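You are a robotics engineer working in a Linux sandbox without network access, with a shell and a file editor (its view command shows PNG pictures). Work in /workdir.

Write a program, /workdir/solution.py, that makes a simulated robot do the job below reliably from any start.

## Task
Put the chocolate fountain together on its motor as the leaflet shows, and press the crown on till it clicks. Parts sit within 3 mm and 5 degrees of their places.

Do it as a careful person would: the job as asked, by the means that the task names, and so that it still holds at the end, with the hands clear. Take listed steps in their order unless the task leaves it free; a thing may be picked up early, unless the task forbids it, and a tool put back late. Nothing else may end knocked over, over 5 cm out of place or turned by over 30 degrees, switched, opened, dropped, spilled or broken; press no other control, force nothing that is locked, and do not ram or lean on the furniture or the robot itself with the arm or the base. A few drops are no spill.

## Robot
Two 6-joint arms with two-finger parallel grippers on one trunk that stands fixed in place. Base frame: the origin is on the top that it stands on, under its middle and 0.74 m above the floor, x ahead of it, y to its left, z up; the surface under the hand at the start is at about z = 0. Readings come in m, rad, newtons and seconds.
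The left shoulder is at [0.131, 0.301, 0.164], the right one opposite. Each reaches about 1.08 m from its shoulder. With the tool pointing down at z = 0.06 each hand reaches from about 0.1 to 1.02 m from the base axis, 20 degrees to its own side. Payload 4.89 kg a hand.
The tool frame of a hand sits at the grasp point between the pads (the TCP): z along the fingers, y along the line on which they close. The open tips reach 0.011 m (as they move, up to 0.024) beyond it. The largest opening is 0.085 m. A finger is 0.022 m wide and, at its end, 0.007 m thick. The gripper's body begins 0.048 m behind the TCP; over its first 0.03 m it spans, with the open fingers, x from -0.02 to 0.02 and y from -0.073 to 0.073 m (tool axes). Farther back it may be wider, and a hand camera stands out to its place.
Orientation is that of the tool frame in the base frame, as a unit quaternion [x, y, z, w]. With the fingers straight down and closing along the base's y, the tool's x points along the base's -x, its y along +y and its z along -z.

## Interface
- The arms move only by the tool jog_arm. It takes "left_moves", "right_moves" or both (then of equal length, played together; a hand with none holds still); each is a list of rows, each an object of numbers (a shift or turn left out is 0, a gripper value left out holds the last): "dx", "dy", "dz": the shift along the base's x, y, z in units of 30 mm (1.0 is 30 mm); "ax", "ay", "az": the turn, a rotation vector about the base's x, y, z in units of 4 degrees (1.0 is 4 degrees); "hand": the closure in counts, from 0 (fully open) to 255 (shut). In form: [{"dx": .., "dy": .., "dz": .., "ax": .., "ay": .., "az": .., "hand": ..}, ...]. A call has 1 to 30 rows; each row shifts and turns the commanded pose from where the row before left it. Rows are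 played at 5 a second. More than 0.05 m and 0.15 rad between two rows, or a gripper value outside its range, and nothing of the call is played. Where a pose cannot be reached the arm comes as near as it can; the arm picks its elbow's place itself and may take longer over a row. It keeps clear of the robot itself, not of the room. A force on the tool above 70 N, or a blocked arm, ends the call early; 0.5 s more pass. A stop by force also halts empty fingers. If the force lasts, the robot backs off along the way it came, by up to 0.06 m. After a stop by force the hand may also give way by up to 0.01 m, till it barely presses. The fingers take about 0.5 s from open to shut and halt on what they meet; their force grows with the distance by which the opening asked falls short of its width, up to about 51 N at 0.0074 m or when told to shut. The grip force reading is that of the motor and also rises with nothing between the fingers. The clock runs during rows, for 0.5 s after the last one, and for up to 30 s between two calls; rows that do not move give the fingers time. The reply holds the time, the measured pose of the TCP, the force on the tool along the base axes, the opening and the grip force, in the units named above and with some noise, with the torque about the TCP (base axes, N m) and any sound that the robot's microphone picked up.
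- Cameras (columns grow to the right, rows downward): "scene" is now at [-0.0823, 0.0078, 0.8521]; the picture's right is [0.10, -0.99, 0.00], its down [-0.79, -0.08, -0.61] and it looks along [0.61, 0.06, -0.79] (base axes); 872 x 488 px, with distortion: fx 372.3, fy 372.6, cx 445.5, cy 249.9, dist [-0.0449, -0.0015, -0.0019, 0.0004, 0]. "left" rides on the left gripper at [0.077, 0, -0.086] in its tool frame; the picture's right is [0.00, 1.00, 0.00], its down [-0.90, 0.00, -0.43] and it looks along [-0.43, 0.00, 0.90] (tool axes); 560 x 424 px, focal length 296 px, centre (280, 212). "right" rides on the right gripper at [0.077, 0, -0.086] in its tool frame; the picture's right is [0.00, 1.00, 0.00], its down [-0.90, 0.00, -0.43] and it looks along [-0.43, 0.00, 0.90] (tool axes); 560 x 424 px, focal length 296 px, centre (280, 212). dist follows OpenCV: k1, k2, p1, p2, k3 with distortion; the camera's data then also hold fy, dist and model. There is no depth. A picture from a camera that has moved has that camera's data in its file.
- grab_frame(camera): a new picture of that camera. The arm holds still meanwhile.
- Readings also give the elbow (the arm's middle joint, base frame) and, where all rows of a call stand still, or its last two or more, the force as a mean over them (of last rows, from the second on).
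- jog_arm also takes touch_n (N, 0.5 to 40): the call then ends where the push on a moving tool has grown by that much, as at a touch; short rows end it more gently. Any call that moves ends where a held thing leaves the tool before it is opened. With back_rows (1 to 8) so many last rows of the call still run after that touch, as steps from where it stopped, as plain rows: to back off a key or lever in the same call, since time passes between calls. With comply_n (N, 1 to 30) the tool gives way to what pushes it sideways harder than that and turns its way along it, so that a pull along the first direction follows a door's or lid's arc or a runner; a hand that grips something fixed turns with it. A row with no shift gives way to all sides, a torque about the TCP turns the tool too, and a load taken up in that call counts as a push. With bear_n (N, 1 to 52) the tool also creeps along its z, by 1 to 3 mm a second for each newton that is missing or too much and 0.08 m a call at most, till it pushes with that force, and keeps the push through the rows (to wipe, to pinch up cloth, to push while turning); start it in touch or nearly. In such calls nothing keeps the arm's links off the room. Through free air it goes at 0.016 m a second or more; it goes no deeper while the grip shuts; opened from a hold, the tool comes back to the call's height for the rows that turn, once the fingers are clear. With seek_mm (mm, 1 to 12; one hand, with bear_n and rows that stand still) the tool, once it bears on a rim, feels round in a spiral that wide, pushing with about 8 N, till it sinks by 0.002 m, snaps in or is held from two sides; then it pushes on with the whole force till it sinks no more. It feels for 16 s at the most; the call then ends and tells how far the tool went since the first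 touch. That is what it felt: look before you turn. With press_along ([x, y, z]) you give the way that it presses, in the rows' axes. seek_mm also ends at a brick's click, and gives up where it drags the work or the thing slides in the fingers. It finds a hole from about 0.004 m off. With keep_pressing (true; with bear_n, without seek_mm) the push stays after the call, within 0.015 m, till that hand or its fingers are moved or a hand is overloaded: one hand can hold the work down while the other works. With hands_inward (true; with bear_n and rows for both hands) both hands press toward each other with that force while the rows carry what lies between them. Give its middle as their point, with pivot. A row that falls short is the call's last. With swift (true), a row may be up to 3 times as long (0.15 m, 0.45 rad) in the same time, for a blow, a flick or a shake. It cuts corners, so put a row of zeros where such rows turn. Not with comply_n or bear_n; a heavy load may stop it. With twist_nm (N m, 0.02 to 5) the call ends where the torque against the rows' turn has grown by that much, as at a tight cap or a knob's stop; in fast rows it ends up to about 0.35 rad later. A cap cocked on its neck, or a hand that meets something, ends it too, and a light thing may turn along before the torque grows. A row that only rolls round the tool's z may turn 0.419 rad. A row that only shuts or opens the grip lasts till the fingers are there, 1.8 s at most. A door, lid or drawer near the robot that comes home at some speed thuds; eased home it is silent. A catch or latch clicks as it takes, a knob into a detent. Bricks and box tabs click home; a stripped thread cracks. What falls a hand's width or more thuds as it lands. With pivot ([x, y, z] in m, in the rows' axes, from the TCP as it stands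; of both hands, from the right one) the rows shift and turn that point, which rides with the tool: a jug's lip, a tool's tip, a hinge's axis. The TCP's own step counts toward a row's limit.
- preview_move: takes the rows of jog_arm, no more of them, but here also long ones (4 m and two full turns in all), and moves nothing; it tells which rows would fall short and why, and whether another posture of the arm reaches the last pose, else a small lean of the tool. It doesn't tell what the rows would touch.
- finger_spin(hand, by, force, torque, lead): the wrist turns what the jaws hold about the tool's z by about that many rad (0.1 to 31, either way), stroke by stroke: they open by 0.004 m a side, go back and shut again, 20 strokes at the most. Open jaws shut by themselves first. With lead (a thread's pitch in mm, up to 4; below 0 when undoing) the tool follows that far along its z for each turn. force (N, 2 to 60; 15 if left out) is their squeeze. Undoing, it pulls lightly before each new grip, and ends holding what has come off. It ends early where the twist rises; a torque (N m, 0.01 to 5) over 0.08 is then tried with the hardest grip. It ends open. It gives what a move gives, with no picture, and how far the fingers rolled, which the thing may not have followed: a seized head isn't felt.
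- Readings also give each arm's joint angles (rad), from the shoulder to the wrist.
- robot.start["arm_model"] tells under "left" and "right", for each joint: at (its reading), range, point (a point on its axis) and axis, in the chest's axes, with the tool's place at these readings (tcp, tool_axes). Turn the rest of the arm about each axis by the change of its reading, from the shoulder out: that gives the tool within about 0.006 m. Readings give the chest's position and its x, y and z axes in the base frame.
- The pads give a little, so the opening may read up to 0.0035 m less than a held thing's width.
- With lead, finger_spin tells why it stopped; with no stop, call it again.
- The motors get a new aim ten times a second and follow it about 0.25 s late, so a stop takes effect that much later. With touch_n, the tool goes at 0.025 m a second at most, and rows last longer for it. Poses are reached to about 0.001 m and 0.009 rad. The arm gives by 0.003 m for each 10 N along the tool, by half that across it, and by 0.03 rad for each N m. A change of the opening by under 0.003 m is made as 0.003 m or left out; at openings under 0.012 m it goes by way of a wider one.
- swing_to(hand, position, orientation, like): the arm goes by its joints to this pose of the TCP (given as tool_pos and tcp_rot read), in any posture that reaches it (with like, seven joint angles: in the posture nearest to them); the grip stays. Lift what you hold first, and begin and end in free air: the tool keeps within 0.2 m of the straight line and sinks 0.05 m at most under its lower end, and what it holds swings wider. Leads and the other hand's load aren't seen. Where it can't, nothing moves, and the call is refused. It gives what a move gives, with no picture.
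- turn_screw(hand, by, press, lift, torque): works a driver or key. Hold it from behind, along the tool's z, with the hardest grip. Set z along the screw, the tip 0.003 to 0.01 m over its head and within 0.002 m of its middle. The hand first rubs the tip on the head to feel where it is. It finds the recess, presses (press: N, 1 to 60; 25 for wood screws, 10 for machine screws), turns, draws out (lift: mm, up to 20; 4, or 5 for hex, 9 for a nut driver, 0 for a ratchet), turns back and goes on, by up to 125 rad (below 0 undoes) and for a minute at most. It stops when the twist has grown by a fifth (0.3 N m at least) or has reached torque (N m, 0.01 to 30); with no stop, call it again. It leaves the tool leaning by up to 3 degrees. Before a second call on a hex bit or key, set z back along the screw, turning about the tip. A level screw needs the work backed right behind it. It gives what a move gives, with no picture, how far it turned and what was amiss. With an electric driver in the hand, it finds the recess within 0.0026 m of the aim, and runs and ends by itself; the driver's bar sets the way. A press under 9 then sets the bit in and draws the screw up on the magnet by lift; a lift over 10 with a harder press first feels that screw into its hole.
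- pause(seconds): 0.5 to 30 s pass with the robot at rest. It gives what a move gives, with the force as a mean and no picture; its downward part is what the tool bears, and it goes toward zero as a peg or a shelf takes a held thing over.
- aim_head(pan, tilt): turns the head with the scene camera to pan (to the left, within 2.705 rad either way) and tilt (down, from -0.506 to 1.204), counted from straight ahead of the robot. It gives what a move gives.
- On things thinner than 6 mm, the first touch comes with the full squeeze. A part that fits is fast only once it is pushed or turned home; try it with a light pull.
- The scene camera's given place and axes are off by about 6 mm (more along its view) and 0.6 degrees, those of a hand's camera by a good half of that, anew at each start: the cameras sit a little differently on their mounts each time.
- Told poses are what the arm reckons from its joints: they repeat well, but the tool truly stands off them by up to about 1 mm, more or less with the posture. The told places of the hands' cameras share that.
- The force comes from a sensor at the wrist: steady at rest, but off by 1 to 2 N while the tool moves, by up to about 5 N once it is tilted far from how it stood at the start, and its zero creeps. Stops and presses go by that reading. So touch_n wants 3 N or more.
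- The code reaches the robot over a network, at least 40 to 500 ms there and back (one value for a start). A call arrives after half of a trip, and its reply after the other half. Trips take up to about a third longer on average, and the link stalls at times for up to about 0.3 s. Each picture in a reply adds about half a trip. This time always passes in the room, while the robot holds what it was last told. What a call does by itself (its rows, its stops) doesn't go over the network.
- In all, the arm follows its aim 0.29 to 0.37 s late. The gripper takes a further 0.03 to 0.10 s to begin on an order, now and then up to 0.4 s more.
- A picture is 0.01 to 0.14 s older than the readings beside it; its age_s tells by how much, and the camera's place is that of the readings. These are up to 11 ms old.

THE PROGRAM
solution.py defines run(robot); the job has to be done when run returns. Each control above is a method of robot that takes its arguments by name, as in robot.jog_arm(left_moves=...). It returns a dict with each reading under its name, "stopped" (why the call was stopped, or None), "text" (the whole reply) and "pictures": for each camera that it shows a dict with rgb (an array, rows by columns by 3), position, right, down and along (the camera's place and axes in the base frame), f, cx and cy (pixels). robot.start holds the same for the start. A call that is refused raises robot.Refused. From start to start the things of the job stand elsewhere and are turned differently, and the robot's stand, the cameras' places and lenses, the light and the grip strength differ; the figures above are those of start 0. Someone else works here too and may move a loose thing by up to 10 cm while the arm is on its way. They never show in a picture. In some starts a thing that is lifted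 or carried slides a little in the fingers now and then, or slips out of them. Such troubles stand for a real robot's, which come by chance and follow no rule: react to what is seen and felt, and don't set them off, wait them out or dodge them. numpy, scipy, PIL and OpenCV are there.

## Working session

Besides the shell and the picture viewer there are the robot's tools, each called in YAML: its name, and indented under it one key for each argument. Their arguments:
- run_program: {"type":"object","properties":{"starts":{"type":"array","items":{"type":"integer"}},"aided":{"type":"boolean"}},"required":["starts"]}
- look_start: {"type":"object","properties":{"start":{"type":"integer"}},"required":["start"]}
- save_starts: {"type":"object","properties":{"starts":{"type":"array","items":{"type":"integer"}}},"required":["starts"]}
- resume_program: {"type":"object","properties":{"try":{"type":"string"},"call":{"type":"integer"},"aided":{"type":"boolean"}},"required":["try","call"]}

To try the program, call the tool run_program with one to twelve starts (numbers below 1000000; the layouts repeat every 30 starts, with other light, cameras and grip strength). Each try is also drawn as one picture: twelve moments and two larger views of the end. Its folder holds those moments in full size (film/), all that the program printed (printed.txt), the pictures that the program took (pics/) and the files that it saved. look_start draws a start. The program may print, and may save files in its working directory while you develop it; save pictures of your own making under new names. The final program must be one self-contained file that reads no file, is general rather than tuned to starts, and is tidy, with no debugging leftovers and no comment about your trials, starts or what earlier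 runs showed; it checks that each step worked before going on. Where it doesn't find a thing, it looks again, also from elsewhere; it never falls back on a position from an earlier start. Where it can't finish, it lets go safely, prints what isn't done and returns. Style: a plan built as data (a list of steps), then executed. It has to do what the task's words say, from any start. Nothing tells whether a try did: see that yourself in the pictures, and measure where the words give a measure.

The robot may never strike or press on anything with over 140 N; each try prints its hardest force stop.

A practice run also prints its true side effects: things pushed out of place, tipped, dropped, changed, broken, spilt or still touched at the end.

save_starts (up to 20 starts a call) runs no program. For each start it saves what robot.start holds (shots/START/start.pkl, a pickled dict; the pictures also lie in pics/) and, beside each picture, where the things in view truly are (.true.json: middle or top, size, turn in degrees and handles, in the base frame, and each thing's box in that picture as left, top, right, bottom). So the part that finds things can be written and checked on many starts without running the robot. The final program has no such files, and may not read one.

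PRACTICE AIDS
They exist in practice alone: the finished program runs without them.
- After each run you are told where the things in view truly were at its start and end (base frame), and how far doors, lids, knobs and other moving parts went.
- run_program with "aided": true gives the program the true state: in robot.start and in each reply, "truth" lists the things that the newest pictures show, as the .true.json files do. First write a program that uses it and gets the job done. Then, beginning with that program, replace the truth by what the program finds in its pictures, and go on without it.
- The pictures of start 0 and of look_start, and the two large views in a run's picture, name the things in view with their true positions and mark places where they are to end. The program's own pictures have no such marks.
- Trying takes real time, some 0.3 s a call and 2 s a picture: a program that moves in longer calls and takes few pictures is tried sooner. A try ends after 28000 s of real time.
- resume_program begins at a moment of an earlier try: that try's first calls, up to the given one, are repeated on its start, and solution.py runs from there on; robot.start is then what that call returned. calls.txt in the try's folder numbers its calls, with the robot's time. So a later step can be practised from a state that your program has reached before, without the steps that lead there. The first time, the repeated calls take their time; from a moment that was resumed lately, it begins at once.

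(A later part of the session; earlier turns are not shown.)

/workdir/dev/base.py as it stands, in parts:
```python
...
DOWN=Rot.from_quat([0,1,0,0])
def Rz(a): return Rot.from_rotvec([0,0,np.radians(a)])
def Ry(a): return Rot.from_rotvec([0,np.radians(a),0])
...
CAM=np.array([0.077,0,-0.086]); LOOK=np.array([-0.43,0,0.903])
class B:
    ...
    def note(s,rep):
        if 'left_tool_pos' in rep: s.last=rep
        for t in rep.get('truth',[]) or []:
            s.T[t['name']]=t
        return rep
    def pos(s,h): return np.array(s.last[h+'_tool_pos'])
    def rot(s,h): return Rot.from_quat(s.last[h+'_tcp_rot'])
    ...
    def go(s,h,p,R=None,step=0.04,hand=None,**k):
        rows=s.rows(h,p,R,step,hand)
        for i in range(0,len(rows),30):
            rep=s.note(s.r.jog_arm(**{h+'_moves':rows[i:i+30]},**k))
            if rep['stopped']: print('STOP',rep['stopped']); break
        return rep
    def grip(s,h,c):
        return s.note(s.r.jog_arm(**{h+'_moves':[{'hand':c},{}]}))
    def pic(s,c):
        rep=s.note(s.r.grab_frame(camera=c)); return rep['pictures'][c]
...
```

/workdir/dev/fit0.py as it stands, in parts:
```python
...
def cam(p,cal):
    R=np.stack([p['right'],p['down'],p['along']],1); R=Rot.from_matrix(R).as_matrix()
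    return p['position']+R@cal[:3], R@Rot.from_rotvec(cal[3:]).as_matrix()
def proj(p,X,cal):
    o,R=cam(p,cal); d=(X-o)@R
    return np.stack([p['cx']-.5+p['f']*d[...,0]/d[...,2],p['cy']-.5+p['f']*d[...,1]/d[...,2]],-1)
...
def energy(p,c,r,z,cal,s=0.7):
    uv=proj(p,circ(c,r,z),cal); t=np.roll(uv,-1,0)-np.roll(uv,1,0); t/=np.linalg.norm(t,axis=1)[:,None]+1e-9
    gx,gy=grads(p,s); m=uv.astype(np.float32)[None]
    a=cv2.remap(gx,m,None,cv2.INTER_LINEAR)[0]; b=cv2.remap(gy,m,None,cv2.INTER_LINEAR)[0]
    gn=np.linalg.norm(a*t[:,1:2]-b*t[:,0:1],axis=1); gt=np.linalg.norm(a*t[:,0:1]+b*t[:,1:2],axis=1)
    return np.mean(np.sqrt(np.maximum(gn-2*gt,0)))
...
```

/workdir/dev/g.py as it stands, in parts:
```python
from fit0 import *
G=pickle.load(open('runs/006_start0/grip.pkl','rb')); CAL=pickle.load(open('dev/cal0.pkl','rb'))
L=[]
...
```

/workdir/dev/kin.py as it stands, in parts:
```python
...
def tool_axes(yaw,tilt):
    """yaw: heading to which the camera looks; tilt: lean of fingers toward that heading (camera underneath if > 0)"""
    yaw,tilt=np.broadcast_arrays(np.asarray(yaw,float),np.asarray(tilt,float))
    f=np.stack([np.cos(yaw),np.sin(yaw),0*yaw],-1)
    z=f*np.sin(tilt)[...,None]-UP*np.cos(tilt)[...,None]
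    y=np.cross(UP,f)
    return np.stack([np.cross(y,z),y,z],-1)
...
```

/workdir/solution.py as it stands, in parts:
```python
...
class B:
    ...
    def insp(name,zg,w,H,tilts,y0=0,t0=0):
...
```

View /workdir/pics/a.png

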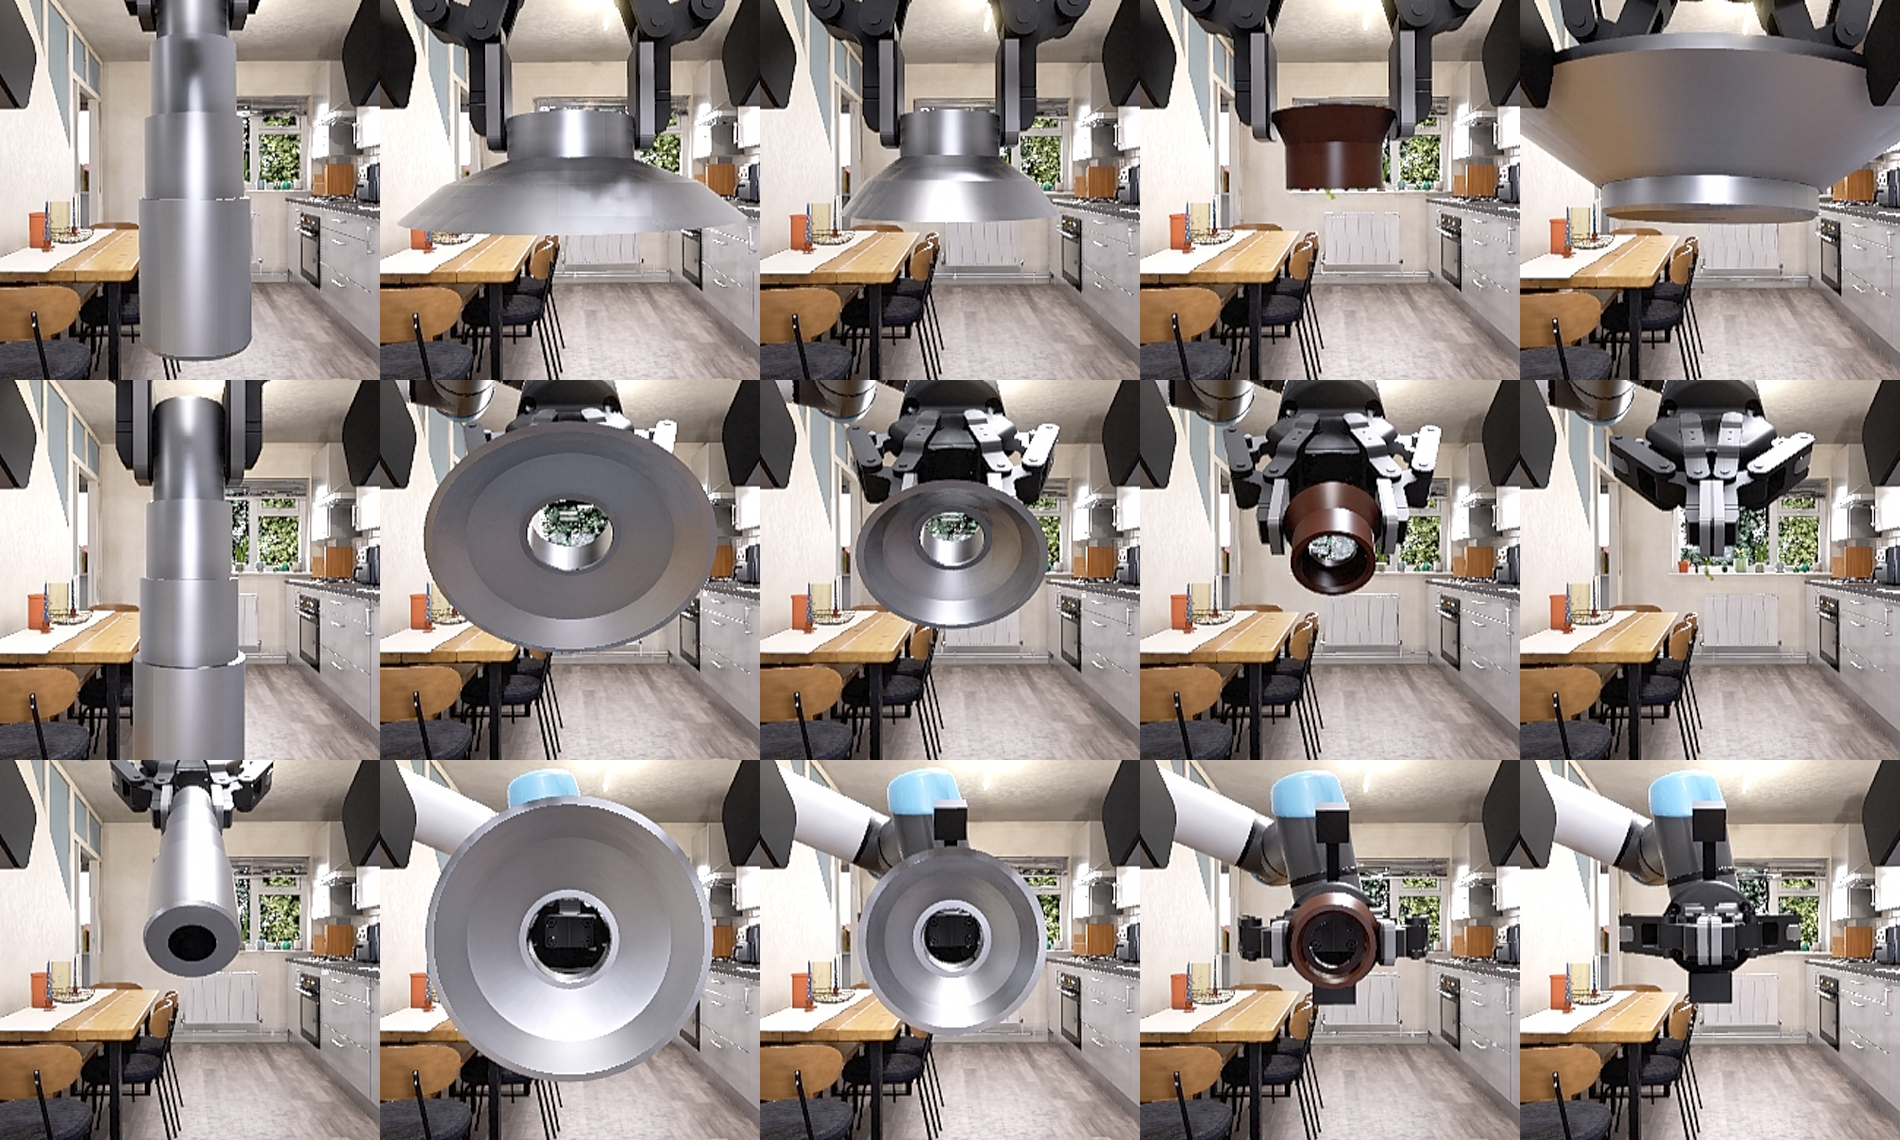

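```bash
cd /workdir; cat > dev/g2.py <<'E'
from fit0 import *
G=pickle.load(open('runs/009_start0/insp.pkl','rb')); CAL=pickle.load(open('dev/cal0.pkl','rb'))
def ortho(i,u0,u1,v0,v1,k):
    n,pr,foot,ax,_=G[i]
    o,_=cam(pr,CAL['right']); s=np.cross(ax,foot-o); s/=np.linalg.norm(s)
    u,v=np.meshgrid(np.arange(u0,u1,1/k)*1e-3,np.arange(v1,v0,-1/k)*1e-3)
    uv=proj(pr,foot+u[...,None]*s+v[...,None]*ax,CAL['right']).astype(np.float32)
    im=cv2.remap(pr['rgb'],uv,None,cv2.INTER_CUBIC); im=(255*(im/255.)**0.8).astype(np.uint8)
    for a in range(int(np.ceil(u0/10))*10,u1,10):
        x=int((a-u0)*k); im[::4,x]=(255,0,0); cv2.putText(im,str(a),(x+2,12),0,0.4,(255,0,0))
    for a in range(int(np.ceil(v0/10))*10,v1,10):
        y=int((v1-a)*k); im[min(y,len(im)-1),::4]=(255,0,0); cv2.putText(im,str(a),(2,y-2),0,0.4,(255,0,0))
    return im
a=np.hstack([ortho(0,-30,30,-10,160,7),ortho(1,-30,30,-10,160,7)])
b=np.vstack([ortho(3,-70,70,-6,42,7),ortho(6,-70,70,-6,42,7),ortho(9,-70,70,-4,32,7),ortho(12,-70,70,-6,32,7)])
cv2.imwrite('pics/a.png',np.hstack([a,b[:len(a)]])[...,::-1])
# underside circles
def circ2(foot,ax,r,z):
    e=np.cross(ax,[1,0,0]); e/=np.linalg.norm(e); f=np.cross(ax,e)
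    return foot+z*ax+r*(np.cos(th)[:,None]*e+np.sin(th)[:,None]*f)
import fit0
for idx,R0 in [((4,5),0.062),((7,8),0.041),((10,11),0.019)]:
    fs=[]
    for i in idx:
        n,pr,foot,ax,_=G[i]
        def en(x,r,z,s):
            a=Rot.from_rotvec(x[3:]*0.02).apply(ax)
            fit0.circ=lambda c,r,z: circ2(foot+x[:3]*1e-3,a,r,z)
            return fit0.energy(pr,None,r,z,CAL['right'],s)
        x=np.zeros(6)
        for s in (2,1): x=minimize(lambda x:-en(x,R0,0,s)+0.003*x@x,x,method='Powell',options=dict(xtol=1e-2,ftol=1e-4)).x
        rs=np.arange(0.008,R0+0.002,0.0004); zs=np.arange(-0.002,0.038,0.0008)
        fs.append(np.array([[en(x,r,z,0.7) for r in rs] for z in zs])); print(x.round(1))
    E=np.mean(fs,0)
    pk=sorted(np.argwhere((E==maximum_filter(E,(3,3)))),key=lambda q:-E[tuple(q)])[:10]
    print(n,[(round(rs[j]*1e3,1).item(),round(zs[i]*1e3,1).item(),round(float(E[i,j]),2)) for i,j in pk])
E
python3 dev/g2.py
```

```text
[-1.3 -1.   0.6  0.1 -0.2 -0.1]
[-0.9 -1.8  0.9 -0.1  0.1  0.6]
large fountain tier [(20.0, 17.2, 1.06), (62.0, 0.4, 0.92), (20.0, 14.0, 0.85), (23.6, 18.0, 0.82), (19.6, 36.4, 0.77), (24.0, 22.8, 0.75), (58.4, -0.4, 0.74), (22.8, 12.4, 0.66), (46.4, 9.2, 0.65), (16.4, 14.0, 0.62)]
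[-1.2 -1.2 -0.2  0.4  0.6 -0.1]
[-3.5  4.4  1.1  1.4 -0.   0.5]
small fountain tier [(40.8, 0.4, 0.84), (17.2, 15.6, 0.82), (11.2, 12.4, 0.8), (15.6, 18.0, 0.75), (13.2, 14.8, 0.73), (14.4, 17.2, 0.72), (18.0, 18.0, 0.72), (17.2, 20.4, 0.69), (10.8, 9.2, 0.64), (12.8, 22.8, 0.61)]
[-0.3  3.5  0.3  1.5  0.1 -0.3]
[-0.3  1.5 -0.4  0.6 -0.  -0.2]
fountain crown [(18.8, -0.4, 1.24), (16.4, 3.6, 0.78), (16.4, 0.4, 0.75), (11.2, 10.8, 0.73), (17.2, 20.4, 0.62), (9.6, 13.2, 0.6), (19.2, 5.2, 0.59), (9.2, 10.0, 0.55), (14.8, 2.0, 0.53), (19.2, 16.4, 0.52)]
```

View /workdir/pics/a.png

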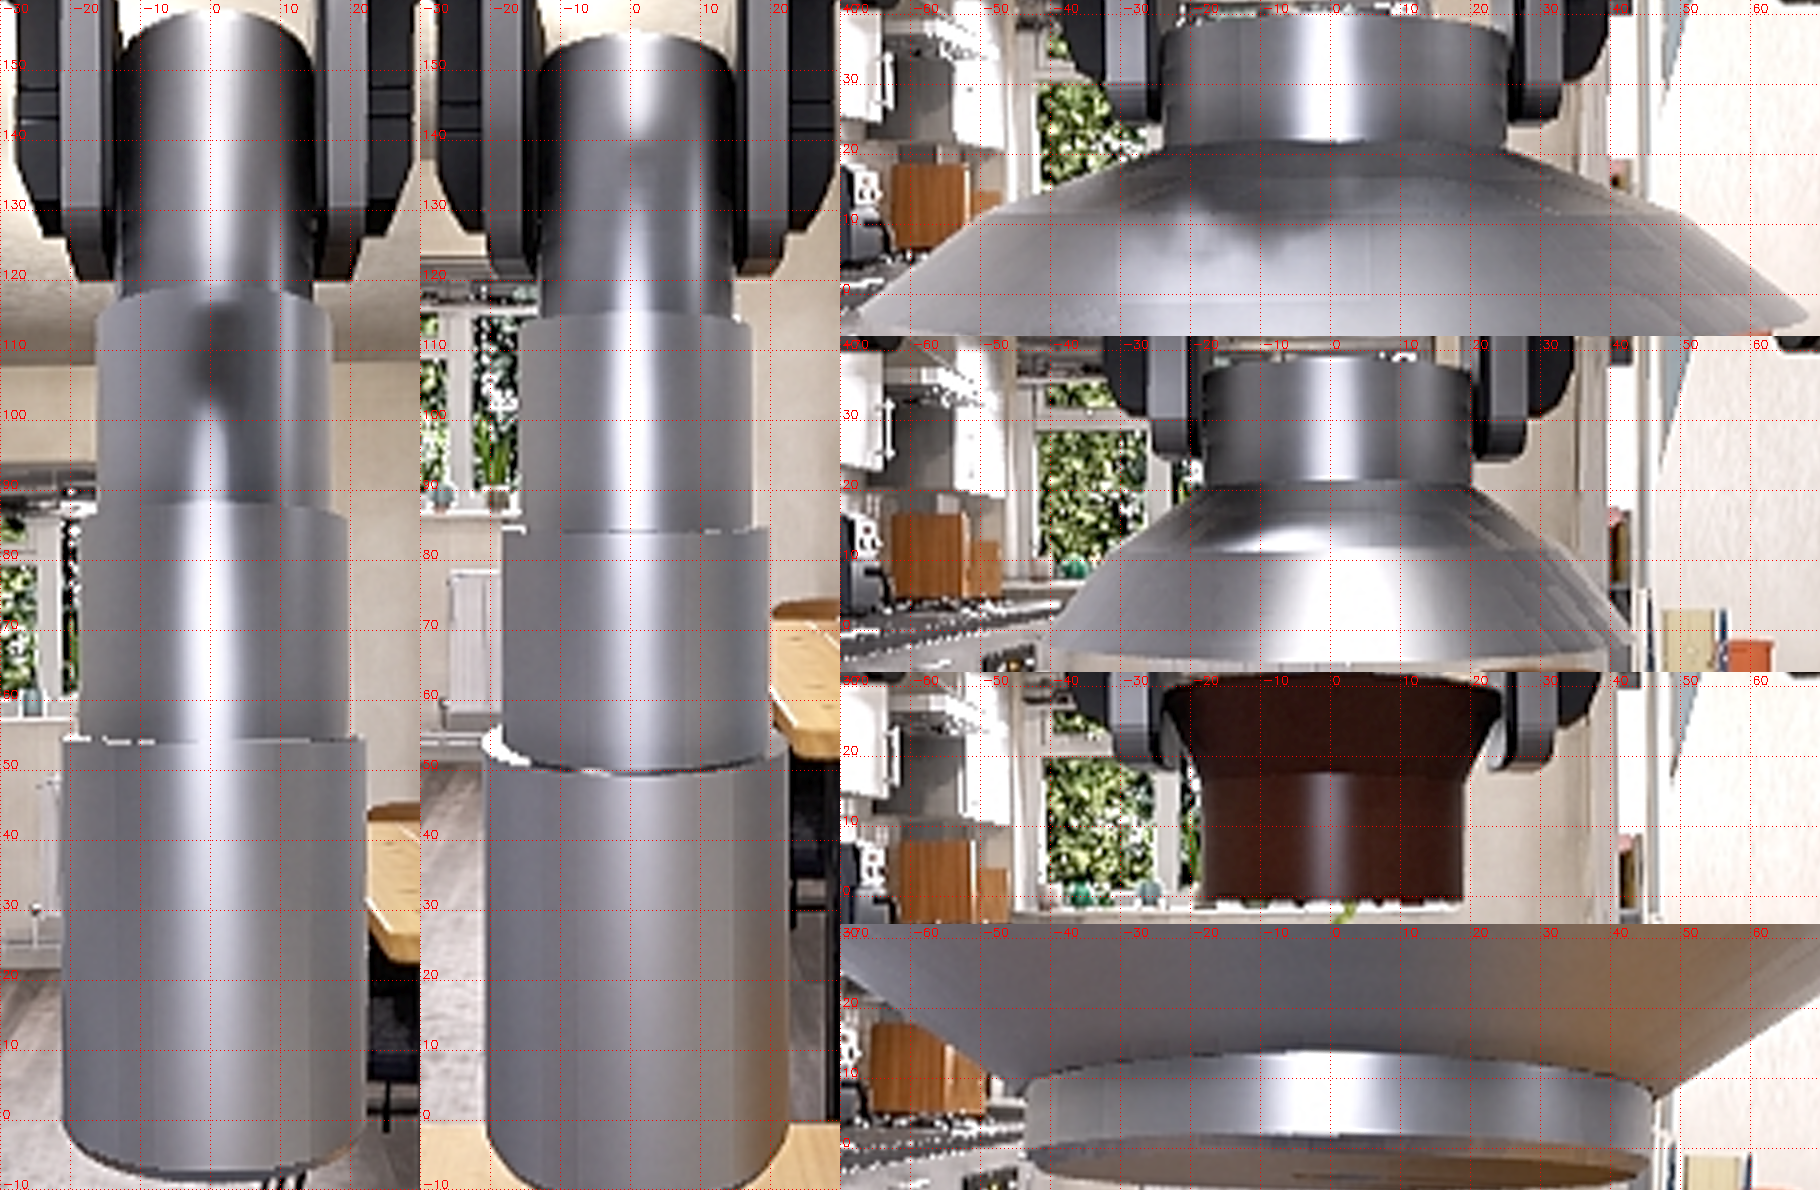

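```bash
cd /workdir; (cat dev/base.py; sed '/^if __name__/,$d' dev/kin.py) > solution.py; cat >> solution.py <<'E'
def TA(y,t): return Rot.from_matrix(tool_axes(np.radians(y),np.radians(t)))
def tip(w): return 0.0105+np.sqrt(0.0571**2-(w/2-0.0049)**2)-0.043
def cnt(w): return float(np.clip((0.0853-w)/0.0003353,0,255))
def run(robot):
    b=B(robot); P=[]; h='right'
    RR=Rz(-90)*Ry(-64.5)*DOWN
    def left_to(t,d): b.go('left',np.array(t)-RR.apply(LOOK)*d-RR.apply(CAM),RR)
    name='fountain auger'; zg=0.163; w=0.013
    R=TA(-70,30); t=b.T[name]; c=np.array(t['centre']); z0=t['foot_top_z'][0]
    hold=np.array([0,0,tip(w)-0.008])
    b.go(h,np.array([c[0],c[1],0.33])-R.apply(hold),R,hand=cnt(w+0.025))
    b.go(h,np.array([c[0],c[1],z0+zg+0.06])-R.apply(hold),R); pre=b.pic(h); c=np.array(b.T[name]['centre'])
    b.go(h,np.array([c[0],c[1],z0+zg])-R.apply(hold),R,step=0.01); at=b.pic(h)
    b.grip(h,255); p0=b.pos(h); foot=R.inv().apply(np.array([c[0],c[1],z0])-p0); ax=R.inv().apply([0,0,1])
    b.go(h,p0+[0,0,0.25],R)
    b.go('left',[0.55,0.4,0.4],RR)
    for yaw,zz,d in [(0,0.11,0.2),(0,0.03,0.15),(60,0.03,0.15),(60,0.11,0.2)]:
        Q=TA(yaw,30)
        tgt=np.array([0.55,0.0,0.25+zz])
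        b.go(h,tgt-Q.apply(foot+zz*ax),Q)
        left_to(tgt,d)
        P.append((name,b.pic('left'),b.pos(h)+b.rot(h).apply(foot),b.rot(h).apply(ax),b.pic('right')))
    pickle.dump((P,pre,at),open('insp.pkl','wb'))
    for i in range(12):
        b.note(robot.jog_arm(left_moves=[{'dz':-0.003/0.03},{}])); print(b.last['left_tool_pos'],b.last['left_tcp_rot'])
    for i in range(4):
        b.note(robot.jog_arm(left_moves=[{}])); print(b.last['left_tool_pos'],b.last['left_tcp_rot'])
    for i in range(8):
        b.note(robot.jog_arm(left_moves=[{'dx':0.0003/0.03},{}])); print(b.last['left_tool_pos'],b.last['left_tcp_rot'])
    print(robot.aim_head(pan=0.05,tilt=1.2)['text'][-60:]); b.pic('scene')
E
```

```text
(no output)
```

run_program:
  starts: [0]
  aided: true

```text
start 0: the program ran to its end; ended at 68 s after 50 calls; force stops 0; side effects: choc auger is still touched; picture: runs/010_start0/film.png
truly, at the start (base frame, m): fountain motor middle [0.5, 0.07, 0.042], turned 90.0 degrees; fountain basin middle [0.486, -0.18, 0.028], turned 90.0 degrees; fountain tower middle [0.659, 0.033, 0.083], turned 93.0 degrees; fountain auger middle [0.626, -0.29, 0.097], turned 90.0 degrees; large fountain tier middle [0.511, 0.43, 0.026], turned 73.0 degrees; medium fountain tier middle [0.649, 0.21, 0.026], turned 168.0 degrees; small fountain tier middle [0.402, 0.212, 0.026], turned 66.0 degrees; fountain crown middle [0.687, 0.423, 0.022], turned -119.0 degrees; grey prep board middle [0.54, 0.07, 0.004], turned 90.0 degrees; fountain leaflet middle [0.229, -0.094, 0.133], turned 90.0 degrees; auger stand middle [0.626, -0.29, 0.026], turned 90.0 degrees
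truly, at the end (base frame, m): fountain motor middle [0.5, 0.07, 0.042], turned 90.0 degrees; fountain basin middle [0.486, -0.18, 0.028], turned 90.0 degrees; fountain tower middle [0.659, 0.033, 0.083], turned 93.0 degrees; fountain auger middle [0.549, 0.0, 0.335], turned -139.0 degrees; large fountain tier middle [0.511, 0.43, 0.026], turned 73.0 degrees; medium fountain tier middle [0.649, 0.21, 0.026], turned 168.0 degrees; small fountain tier middle [0.402, 0.212, 0.026], turned 66.0 degrees; fountain crown middle [0.687, 0.423, 0.022], turned -119.0 degrees; grey prep board middle [0.54, 0.07, 0.004], turned 90.0 degrees
[0.55, 0.0898, 0.3896] [0.602, 0.596, -0.377, 0.376]
[0.5501, 0.0898, 0.3864] [0.602, 0.596, -0.377, 0.376]
[0.55, 0.0897, 0.3833] [0.602, 0.596, -0.377, 0.376]
[0.5502, 0.0898, 0.3804] [0.602, 0.596, -0.377, 0.376]
[0.55, 0.0899, 0.378] [0.602, 0.596, -0.377, 0.376]
[0.5501, 0.0898, 0.3748] [0.602, 0.596, -0.377, 0.376]
[0.5498, 0.09, 0.3718] [0.602, 0.596, -0.377, 0.376]
[0.55, 0.0899, 0.3687] [0.602, 0.596, -0.377, 0.376]
[0.55, 0.0898, 0.3655] [0.602, 0.596, -0.377, 0.376]
[0.5502, 0.0898, 0.3626] [0.602, 0.596, -0.377, 0.376]
[0.5497, 0.09, 0.3595] [0.602, 0.596, -0.377, 0.376]
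[0.5501, 0.0898, 0.3562] [0.602, 0.596, -0.377, 0.376]
[0.55, 0.0898, 0.3563] [0.602, 0.596, -0.377, 0.376]
[0.55, 0.0898, 0.3563] [0.602, 0.596, -0.377, 0.376]
[0.55, 0.0898, 0.3563] [0.602, 0.596, -0.377, 0.376]
[0.55, 0.0898, 0.3563] [0.602, 0.596, -0.377, 0.376]
[0.5513, 0.0899, 0.3566] [0.602, 0.596, -0.377, 0.376]
[0.5512, 0.0899, 0.3566] [0.602, 0.596, -0.377, 0.376]
[0.5512, 0.0899, 0.3566] [0.602, 0.596, -0.377, 0.376]
[0.5512, 0.0899, 0.3566] [0.602, 0.596, -0.377, 0.376]
[0.552, 0.0903, 0.3564] [0.602, 0.596, -0.377, 0.376]
[0.5519, 0.0903, 0.3564] [0.602, 0.596, -0.377, 0.376]
[0.5519, 0.0903, 0.3564] [0.602, 0.596, -0.377, 0.376]
[0.5527, 0.0895, 0.3562] [0.602, 0.596, -0.377, 0.376]
, 1.0, 0.0], [0.0, 0.0, 1.0]]
head pan, tilt: [0.051, 1.199]
```

```bash
cd /workdir && ls && ls dev runs && cat dev/base.py && cat dev/kin.py
```

```text
dev
pics
runs
shots
solution.py
start0
tab.py
dev:
base.py
cal0.pkl
feas.py
fit0.py
fit1.py
g.py
g2.py
kin.py
lay.py
lf.py
prof.py

runs:
002_start1
004_start0
005_start0
006_start0
007_start0
008_start0
009_start0
010_start0
import numpy as np, cv2, pickle
from scipy.spatial.transform import Rotation as Rot
DOWN=Rot.from_quat([0,1,0,0])
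def Rz(a): return Rot.from_rotvec([0,0,np.radians(a)])
def Ry(a): return Rot.from_rotvec([0,np.radians(a),0])
def Rx(a): return Rot.from_rotvec([np.radians(a),0,0])
CAM=np.array([0.077,0,-0.086]); LOOK=np.array([-0.43,0,0.903])
class B:
    def __init__(s,robot):
        s.r=robot; s.last=robot.start; s.T={}
        s.note(robot.start)
    def note(s,rep):
        if 'left_tool_pos' in rep: s.last=rep
        for t in rep.get('truth',[]) or []:
            s.T[t['name']]=t
        return rep
    def pos(s,h): return np.array(s.last[h+'_tool_pos'])
    def rot(s,h): return Rot.from_quat(s.last[h+'_tcp_rot'])
    def rows(s,h,p,R=None,step=0.04,hand=None):
        d=np.array(p)-s.pos(h); rv=(R*s.rot(h).inv()).as_rotvec() if R is not None else np.zeros(3)
        n=int(max(1,np.ceil(np.linalg.norm(d)/step),np.ceil(np.linalg.norm(rv)/0.14)))
        row=dict(zip(['dx','dy','dz','ax','ay','az'],map(float,np.r_[d/n/0.03,np.degrees(rv)/n/4])))
        if hand is not None: row['hand']=hand
        return [dict(row) for _ in range(n)]
    def go(s,h,p,R=None,step=0.04,hand=None,**k):
        rows=s.rows(h,p,R,step,hand)
        for i in range(0,len(rows),30):
            rep=s.note(s.r.jog_arm(**{h+'_moves':rows[i:i+30]},**k))
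            if rep['stopped']: print('STOP',rep['stopped']); break
        return rep
    def grip(s,h,c):
        return s.note(s.r.jog_arm(**{h+'_moves':[{'hand':c},{}]}))
    def pic(s,c):
        rep=s.note(s.r.grab_frame(camera=c)); return rep['pictures'][c]
    def look(s,h,target,R,dist):
        p=np.array(target)-R.apply(LOOK)*dist-R.apply(CAM)
        s.go(h,p,R); return s.pic(h)
import numpy as np
from scipy.spatial.transform import Rotation as Rot
UP=np.array([0,0,1.])
def unit(v): return v/np.linalg.norm(v,axis=-1,keepdims=True)
def dot(a,b): return np.sum(a*b,axis=-1)
def tool_axes(yaw,tilt):
    """yaw: heading to which the camera looks; tilt: lean of fingers toward that heading (camera underneath if > 0)"""
    yaw,tilt=np.broadcast_arrays(np.asarray(yaw,float),np.asarray(tilt,float))
    f=np.stack([np.cos(yaw),np.sin(yaw),0*yaw],-1)
    z=f*np.sin(tilt)[...,None]-UP*np.cos(tilt)[...,None]
    y=np.cross(UP,f)
    return np.stack([np.cross(y,z),y,z],-1)
def posture(side,p,R):
    m=np.array([1,-1.,1]) if side=='left' else np.ones(3)
    x,z=R[...,0]*m,R[...,2]*m
    base=np.array([0.06,-0.42,0.164])
    w=p*m-0.242*z-base
    rho=np.hypot(w[...,0],w[...,1])
    q0=np.arctan2(w[...,1],w[...,0])-np.arcsin(np.clip(0.134/rho,-1,1))
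    u=np.stack([np.cos(q0),np.sin(q0),0*q0],-1); l=np.cross(UP,u)
    e=unit(np.cross(z,l))
    v=w-0.1*e-0.134*l
    d=np.linalg.norm(v,axis=-1)
    c=(d*d-0.425**2-0.392**2)/(2*0.425*0.392)
    q2=np.arccos(np.clip(c,-1,1))
    q1=np.arctan2(dot(v,u),v[...,2])-np.arctan2(0.392*np.sin(q2),0.425+0.392*np.cos(q2))
    q3=q1+q2+np.pi/2-np.arctan2(dot(e,u),e[...,2])
    q4=np.arccos(np.clip(dot(z,l),-1,1))
    q5=np.arctan2(-dot(x,np.cross(z,e)),-dot(x,e))
    el=0.425*(u*np.sin(q1)[...,None]+UP*np.cos(q1)[...,None])
    q=np.stack([q0,q1,q2,q3,q4,q5],-1)
    o=0*u
    links=[(o-0.16*UP,o+0.02*UP,0.075),(o,o+0.15*l,0.065),(0.138*l,el+0.138*l,0.055),(el+0.15*l,el+0.02*l,0.062),(el+0.007*l,v+0.007*l,0.045),(v-0.01*l,v+0.15*l,0.045),(w-0.1*e,w+0.015*e,0.045),(w-0.02*z,w+0.11*z,0.042)]
    return q,c,[((a+base)*m,(b+base)*m,r) for a,b,r in links]
def leaflet_dist(P,c,yaw):
    f=np.array([np.cos(yaw),np.sin(yaw),0]); l=np.cross(UP,f)
    d=P-np.array([c[0],c[1],0]); q=np.stack([d@f,d[...,2]],-1); v=np.maximum(np.abs(d@l)-0.21,0)
    tri=np.array([[0.0965,0],[-0.058,0.265],[-0.0965,0]])
    best=np.inf; ins=True
    for a,b in zip(tri,np.roll(tri,-1,0)):
        t=np.clip((q-a)@(b-a)/((b-a)@(b-a)),0,1)
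        best=np.minimum(best,np.linalg.norm(q-a-t[...,None]*(b-a),axis=-1))
        ins=ins&((b-a)[0]*(q-a)[...,1]-(b-a)[1]*(q-a)[...,0]>0)
    return np.hypot(np.where(ins,0,best),v)
def clear(side,p,R,c,yaw):
    q,cc,links=posture(side,p,R)
    t=np.linspace(0,1,20)[:,None]
    return q,cc,np.stack([leaflet_dist(a[...,None,:]+t*(b-a)[...,None,:],c,yaw).min(-1)-r for a,b,r in links],-1)
if __name__=='__main__':
    import pickle,json
    np.set_printoptions(precision=3,suppress=True,linewidth=150)
    print(posture('right',np.array([0.4062,-0.1006,0.3239]),Rot.from_quat([0.976,-0.042,-0.213,0.01]).as_matrix())[0],[0.374,0.115,1.463,1.175,1.419,-2.712])
    print(posture('right',np.array([0.5301,0.0816,0.433]),Rot.from_quat([0.599,-0.598,-0.378,-0.376]).as_matrix())[0],[0.295,0.161,1.662,2.363,0.527,-0.962])
    print(posture('left',np.array([0.55,0.2497,0.3302]),Rot.from_quat([0.708,0.706,-0.001,-0.001]).as_matrix())[0],[0.073,0.023,1.59,1.611,1.569,-1.501])
    P,T=pickle.load(open('runs/005_start0/parts.pkl','rb'))
    for k in P:
      if 'tier' in k or 'crown' in k: continue
      for p in P[k]:
        y=p['right']; z=p['along']*0.903-p['down']*0.43; x=np.cross(y,z); R=np.stack([x,y,z],-1)
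        tcp=p['position']-R@[0.077,0,-0.086]
        q,cc,d=clear('right',tcp,R,(0.229,-0.094),0)
        print(k,tcp,q,d[2])
```

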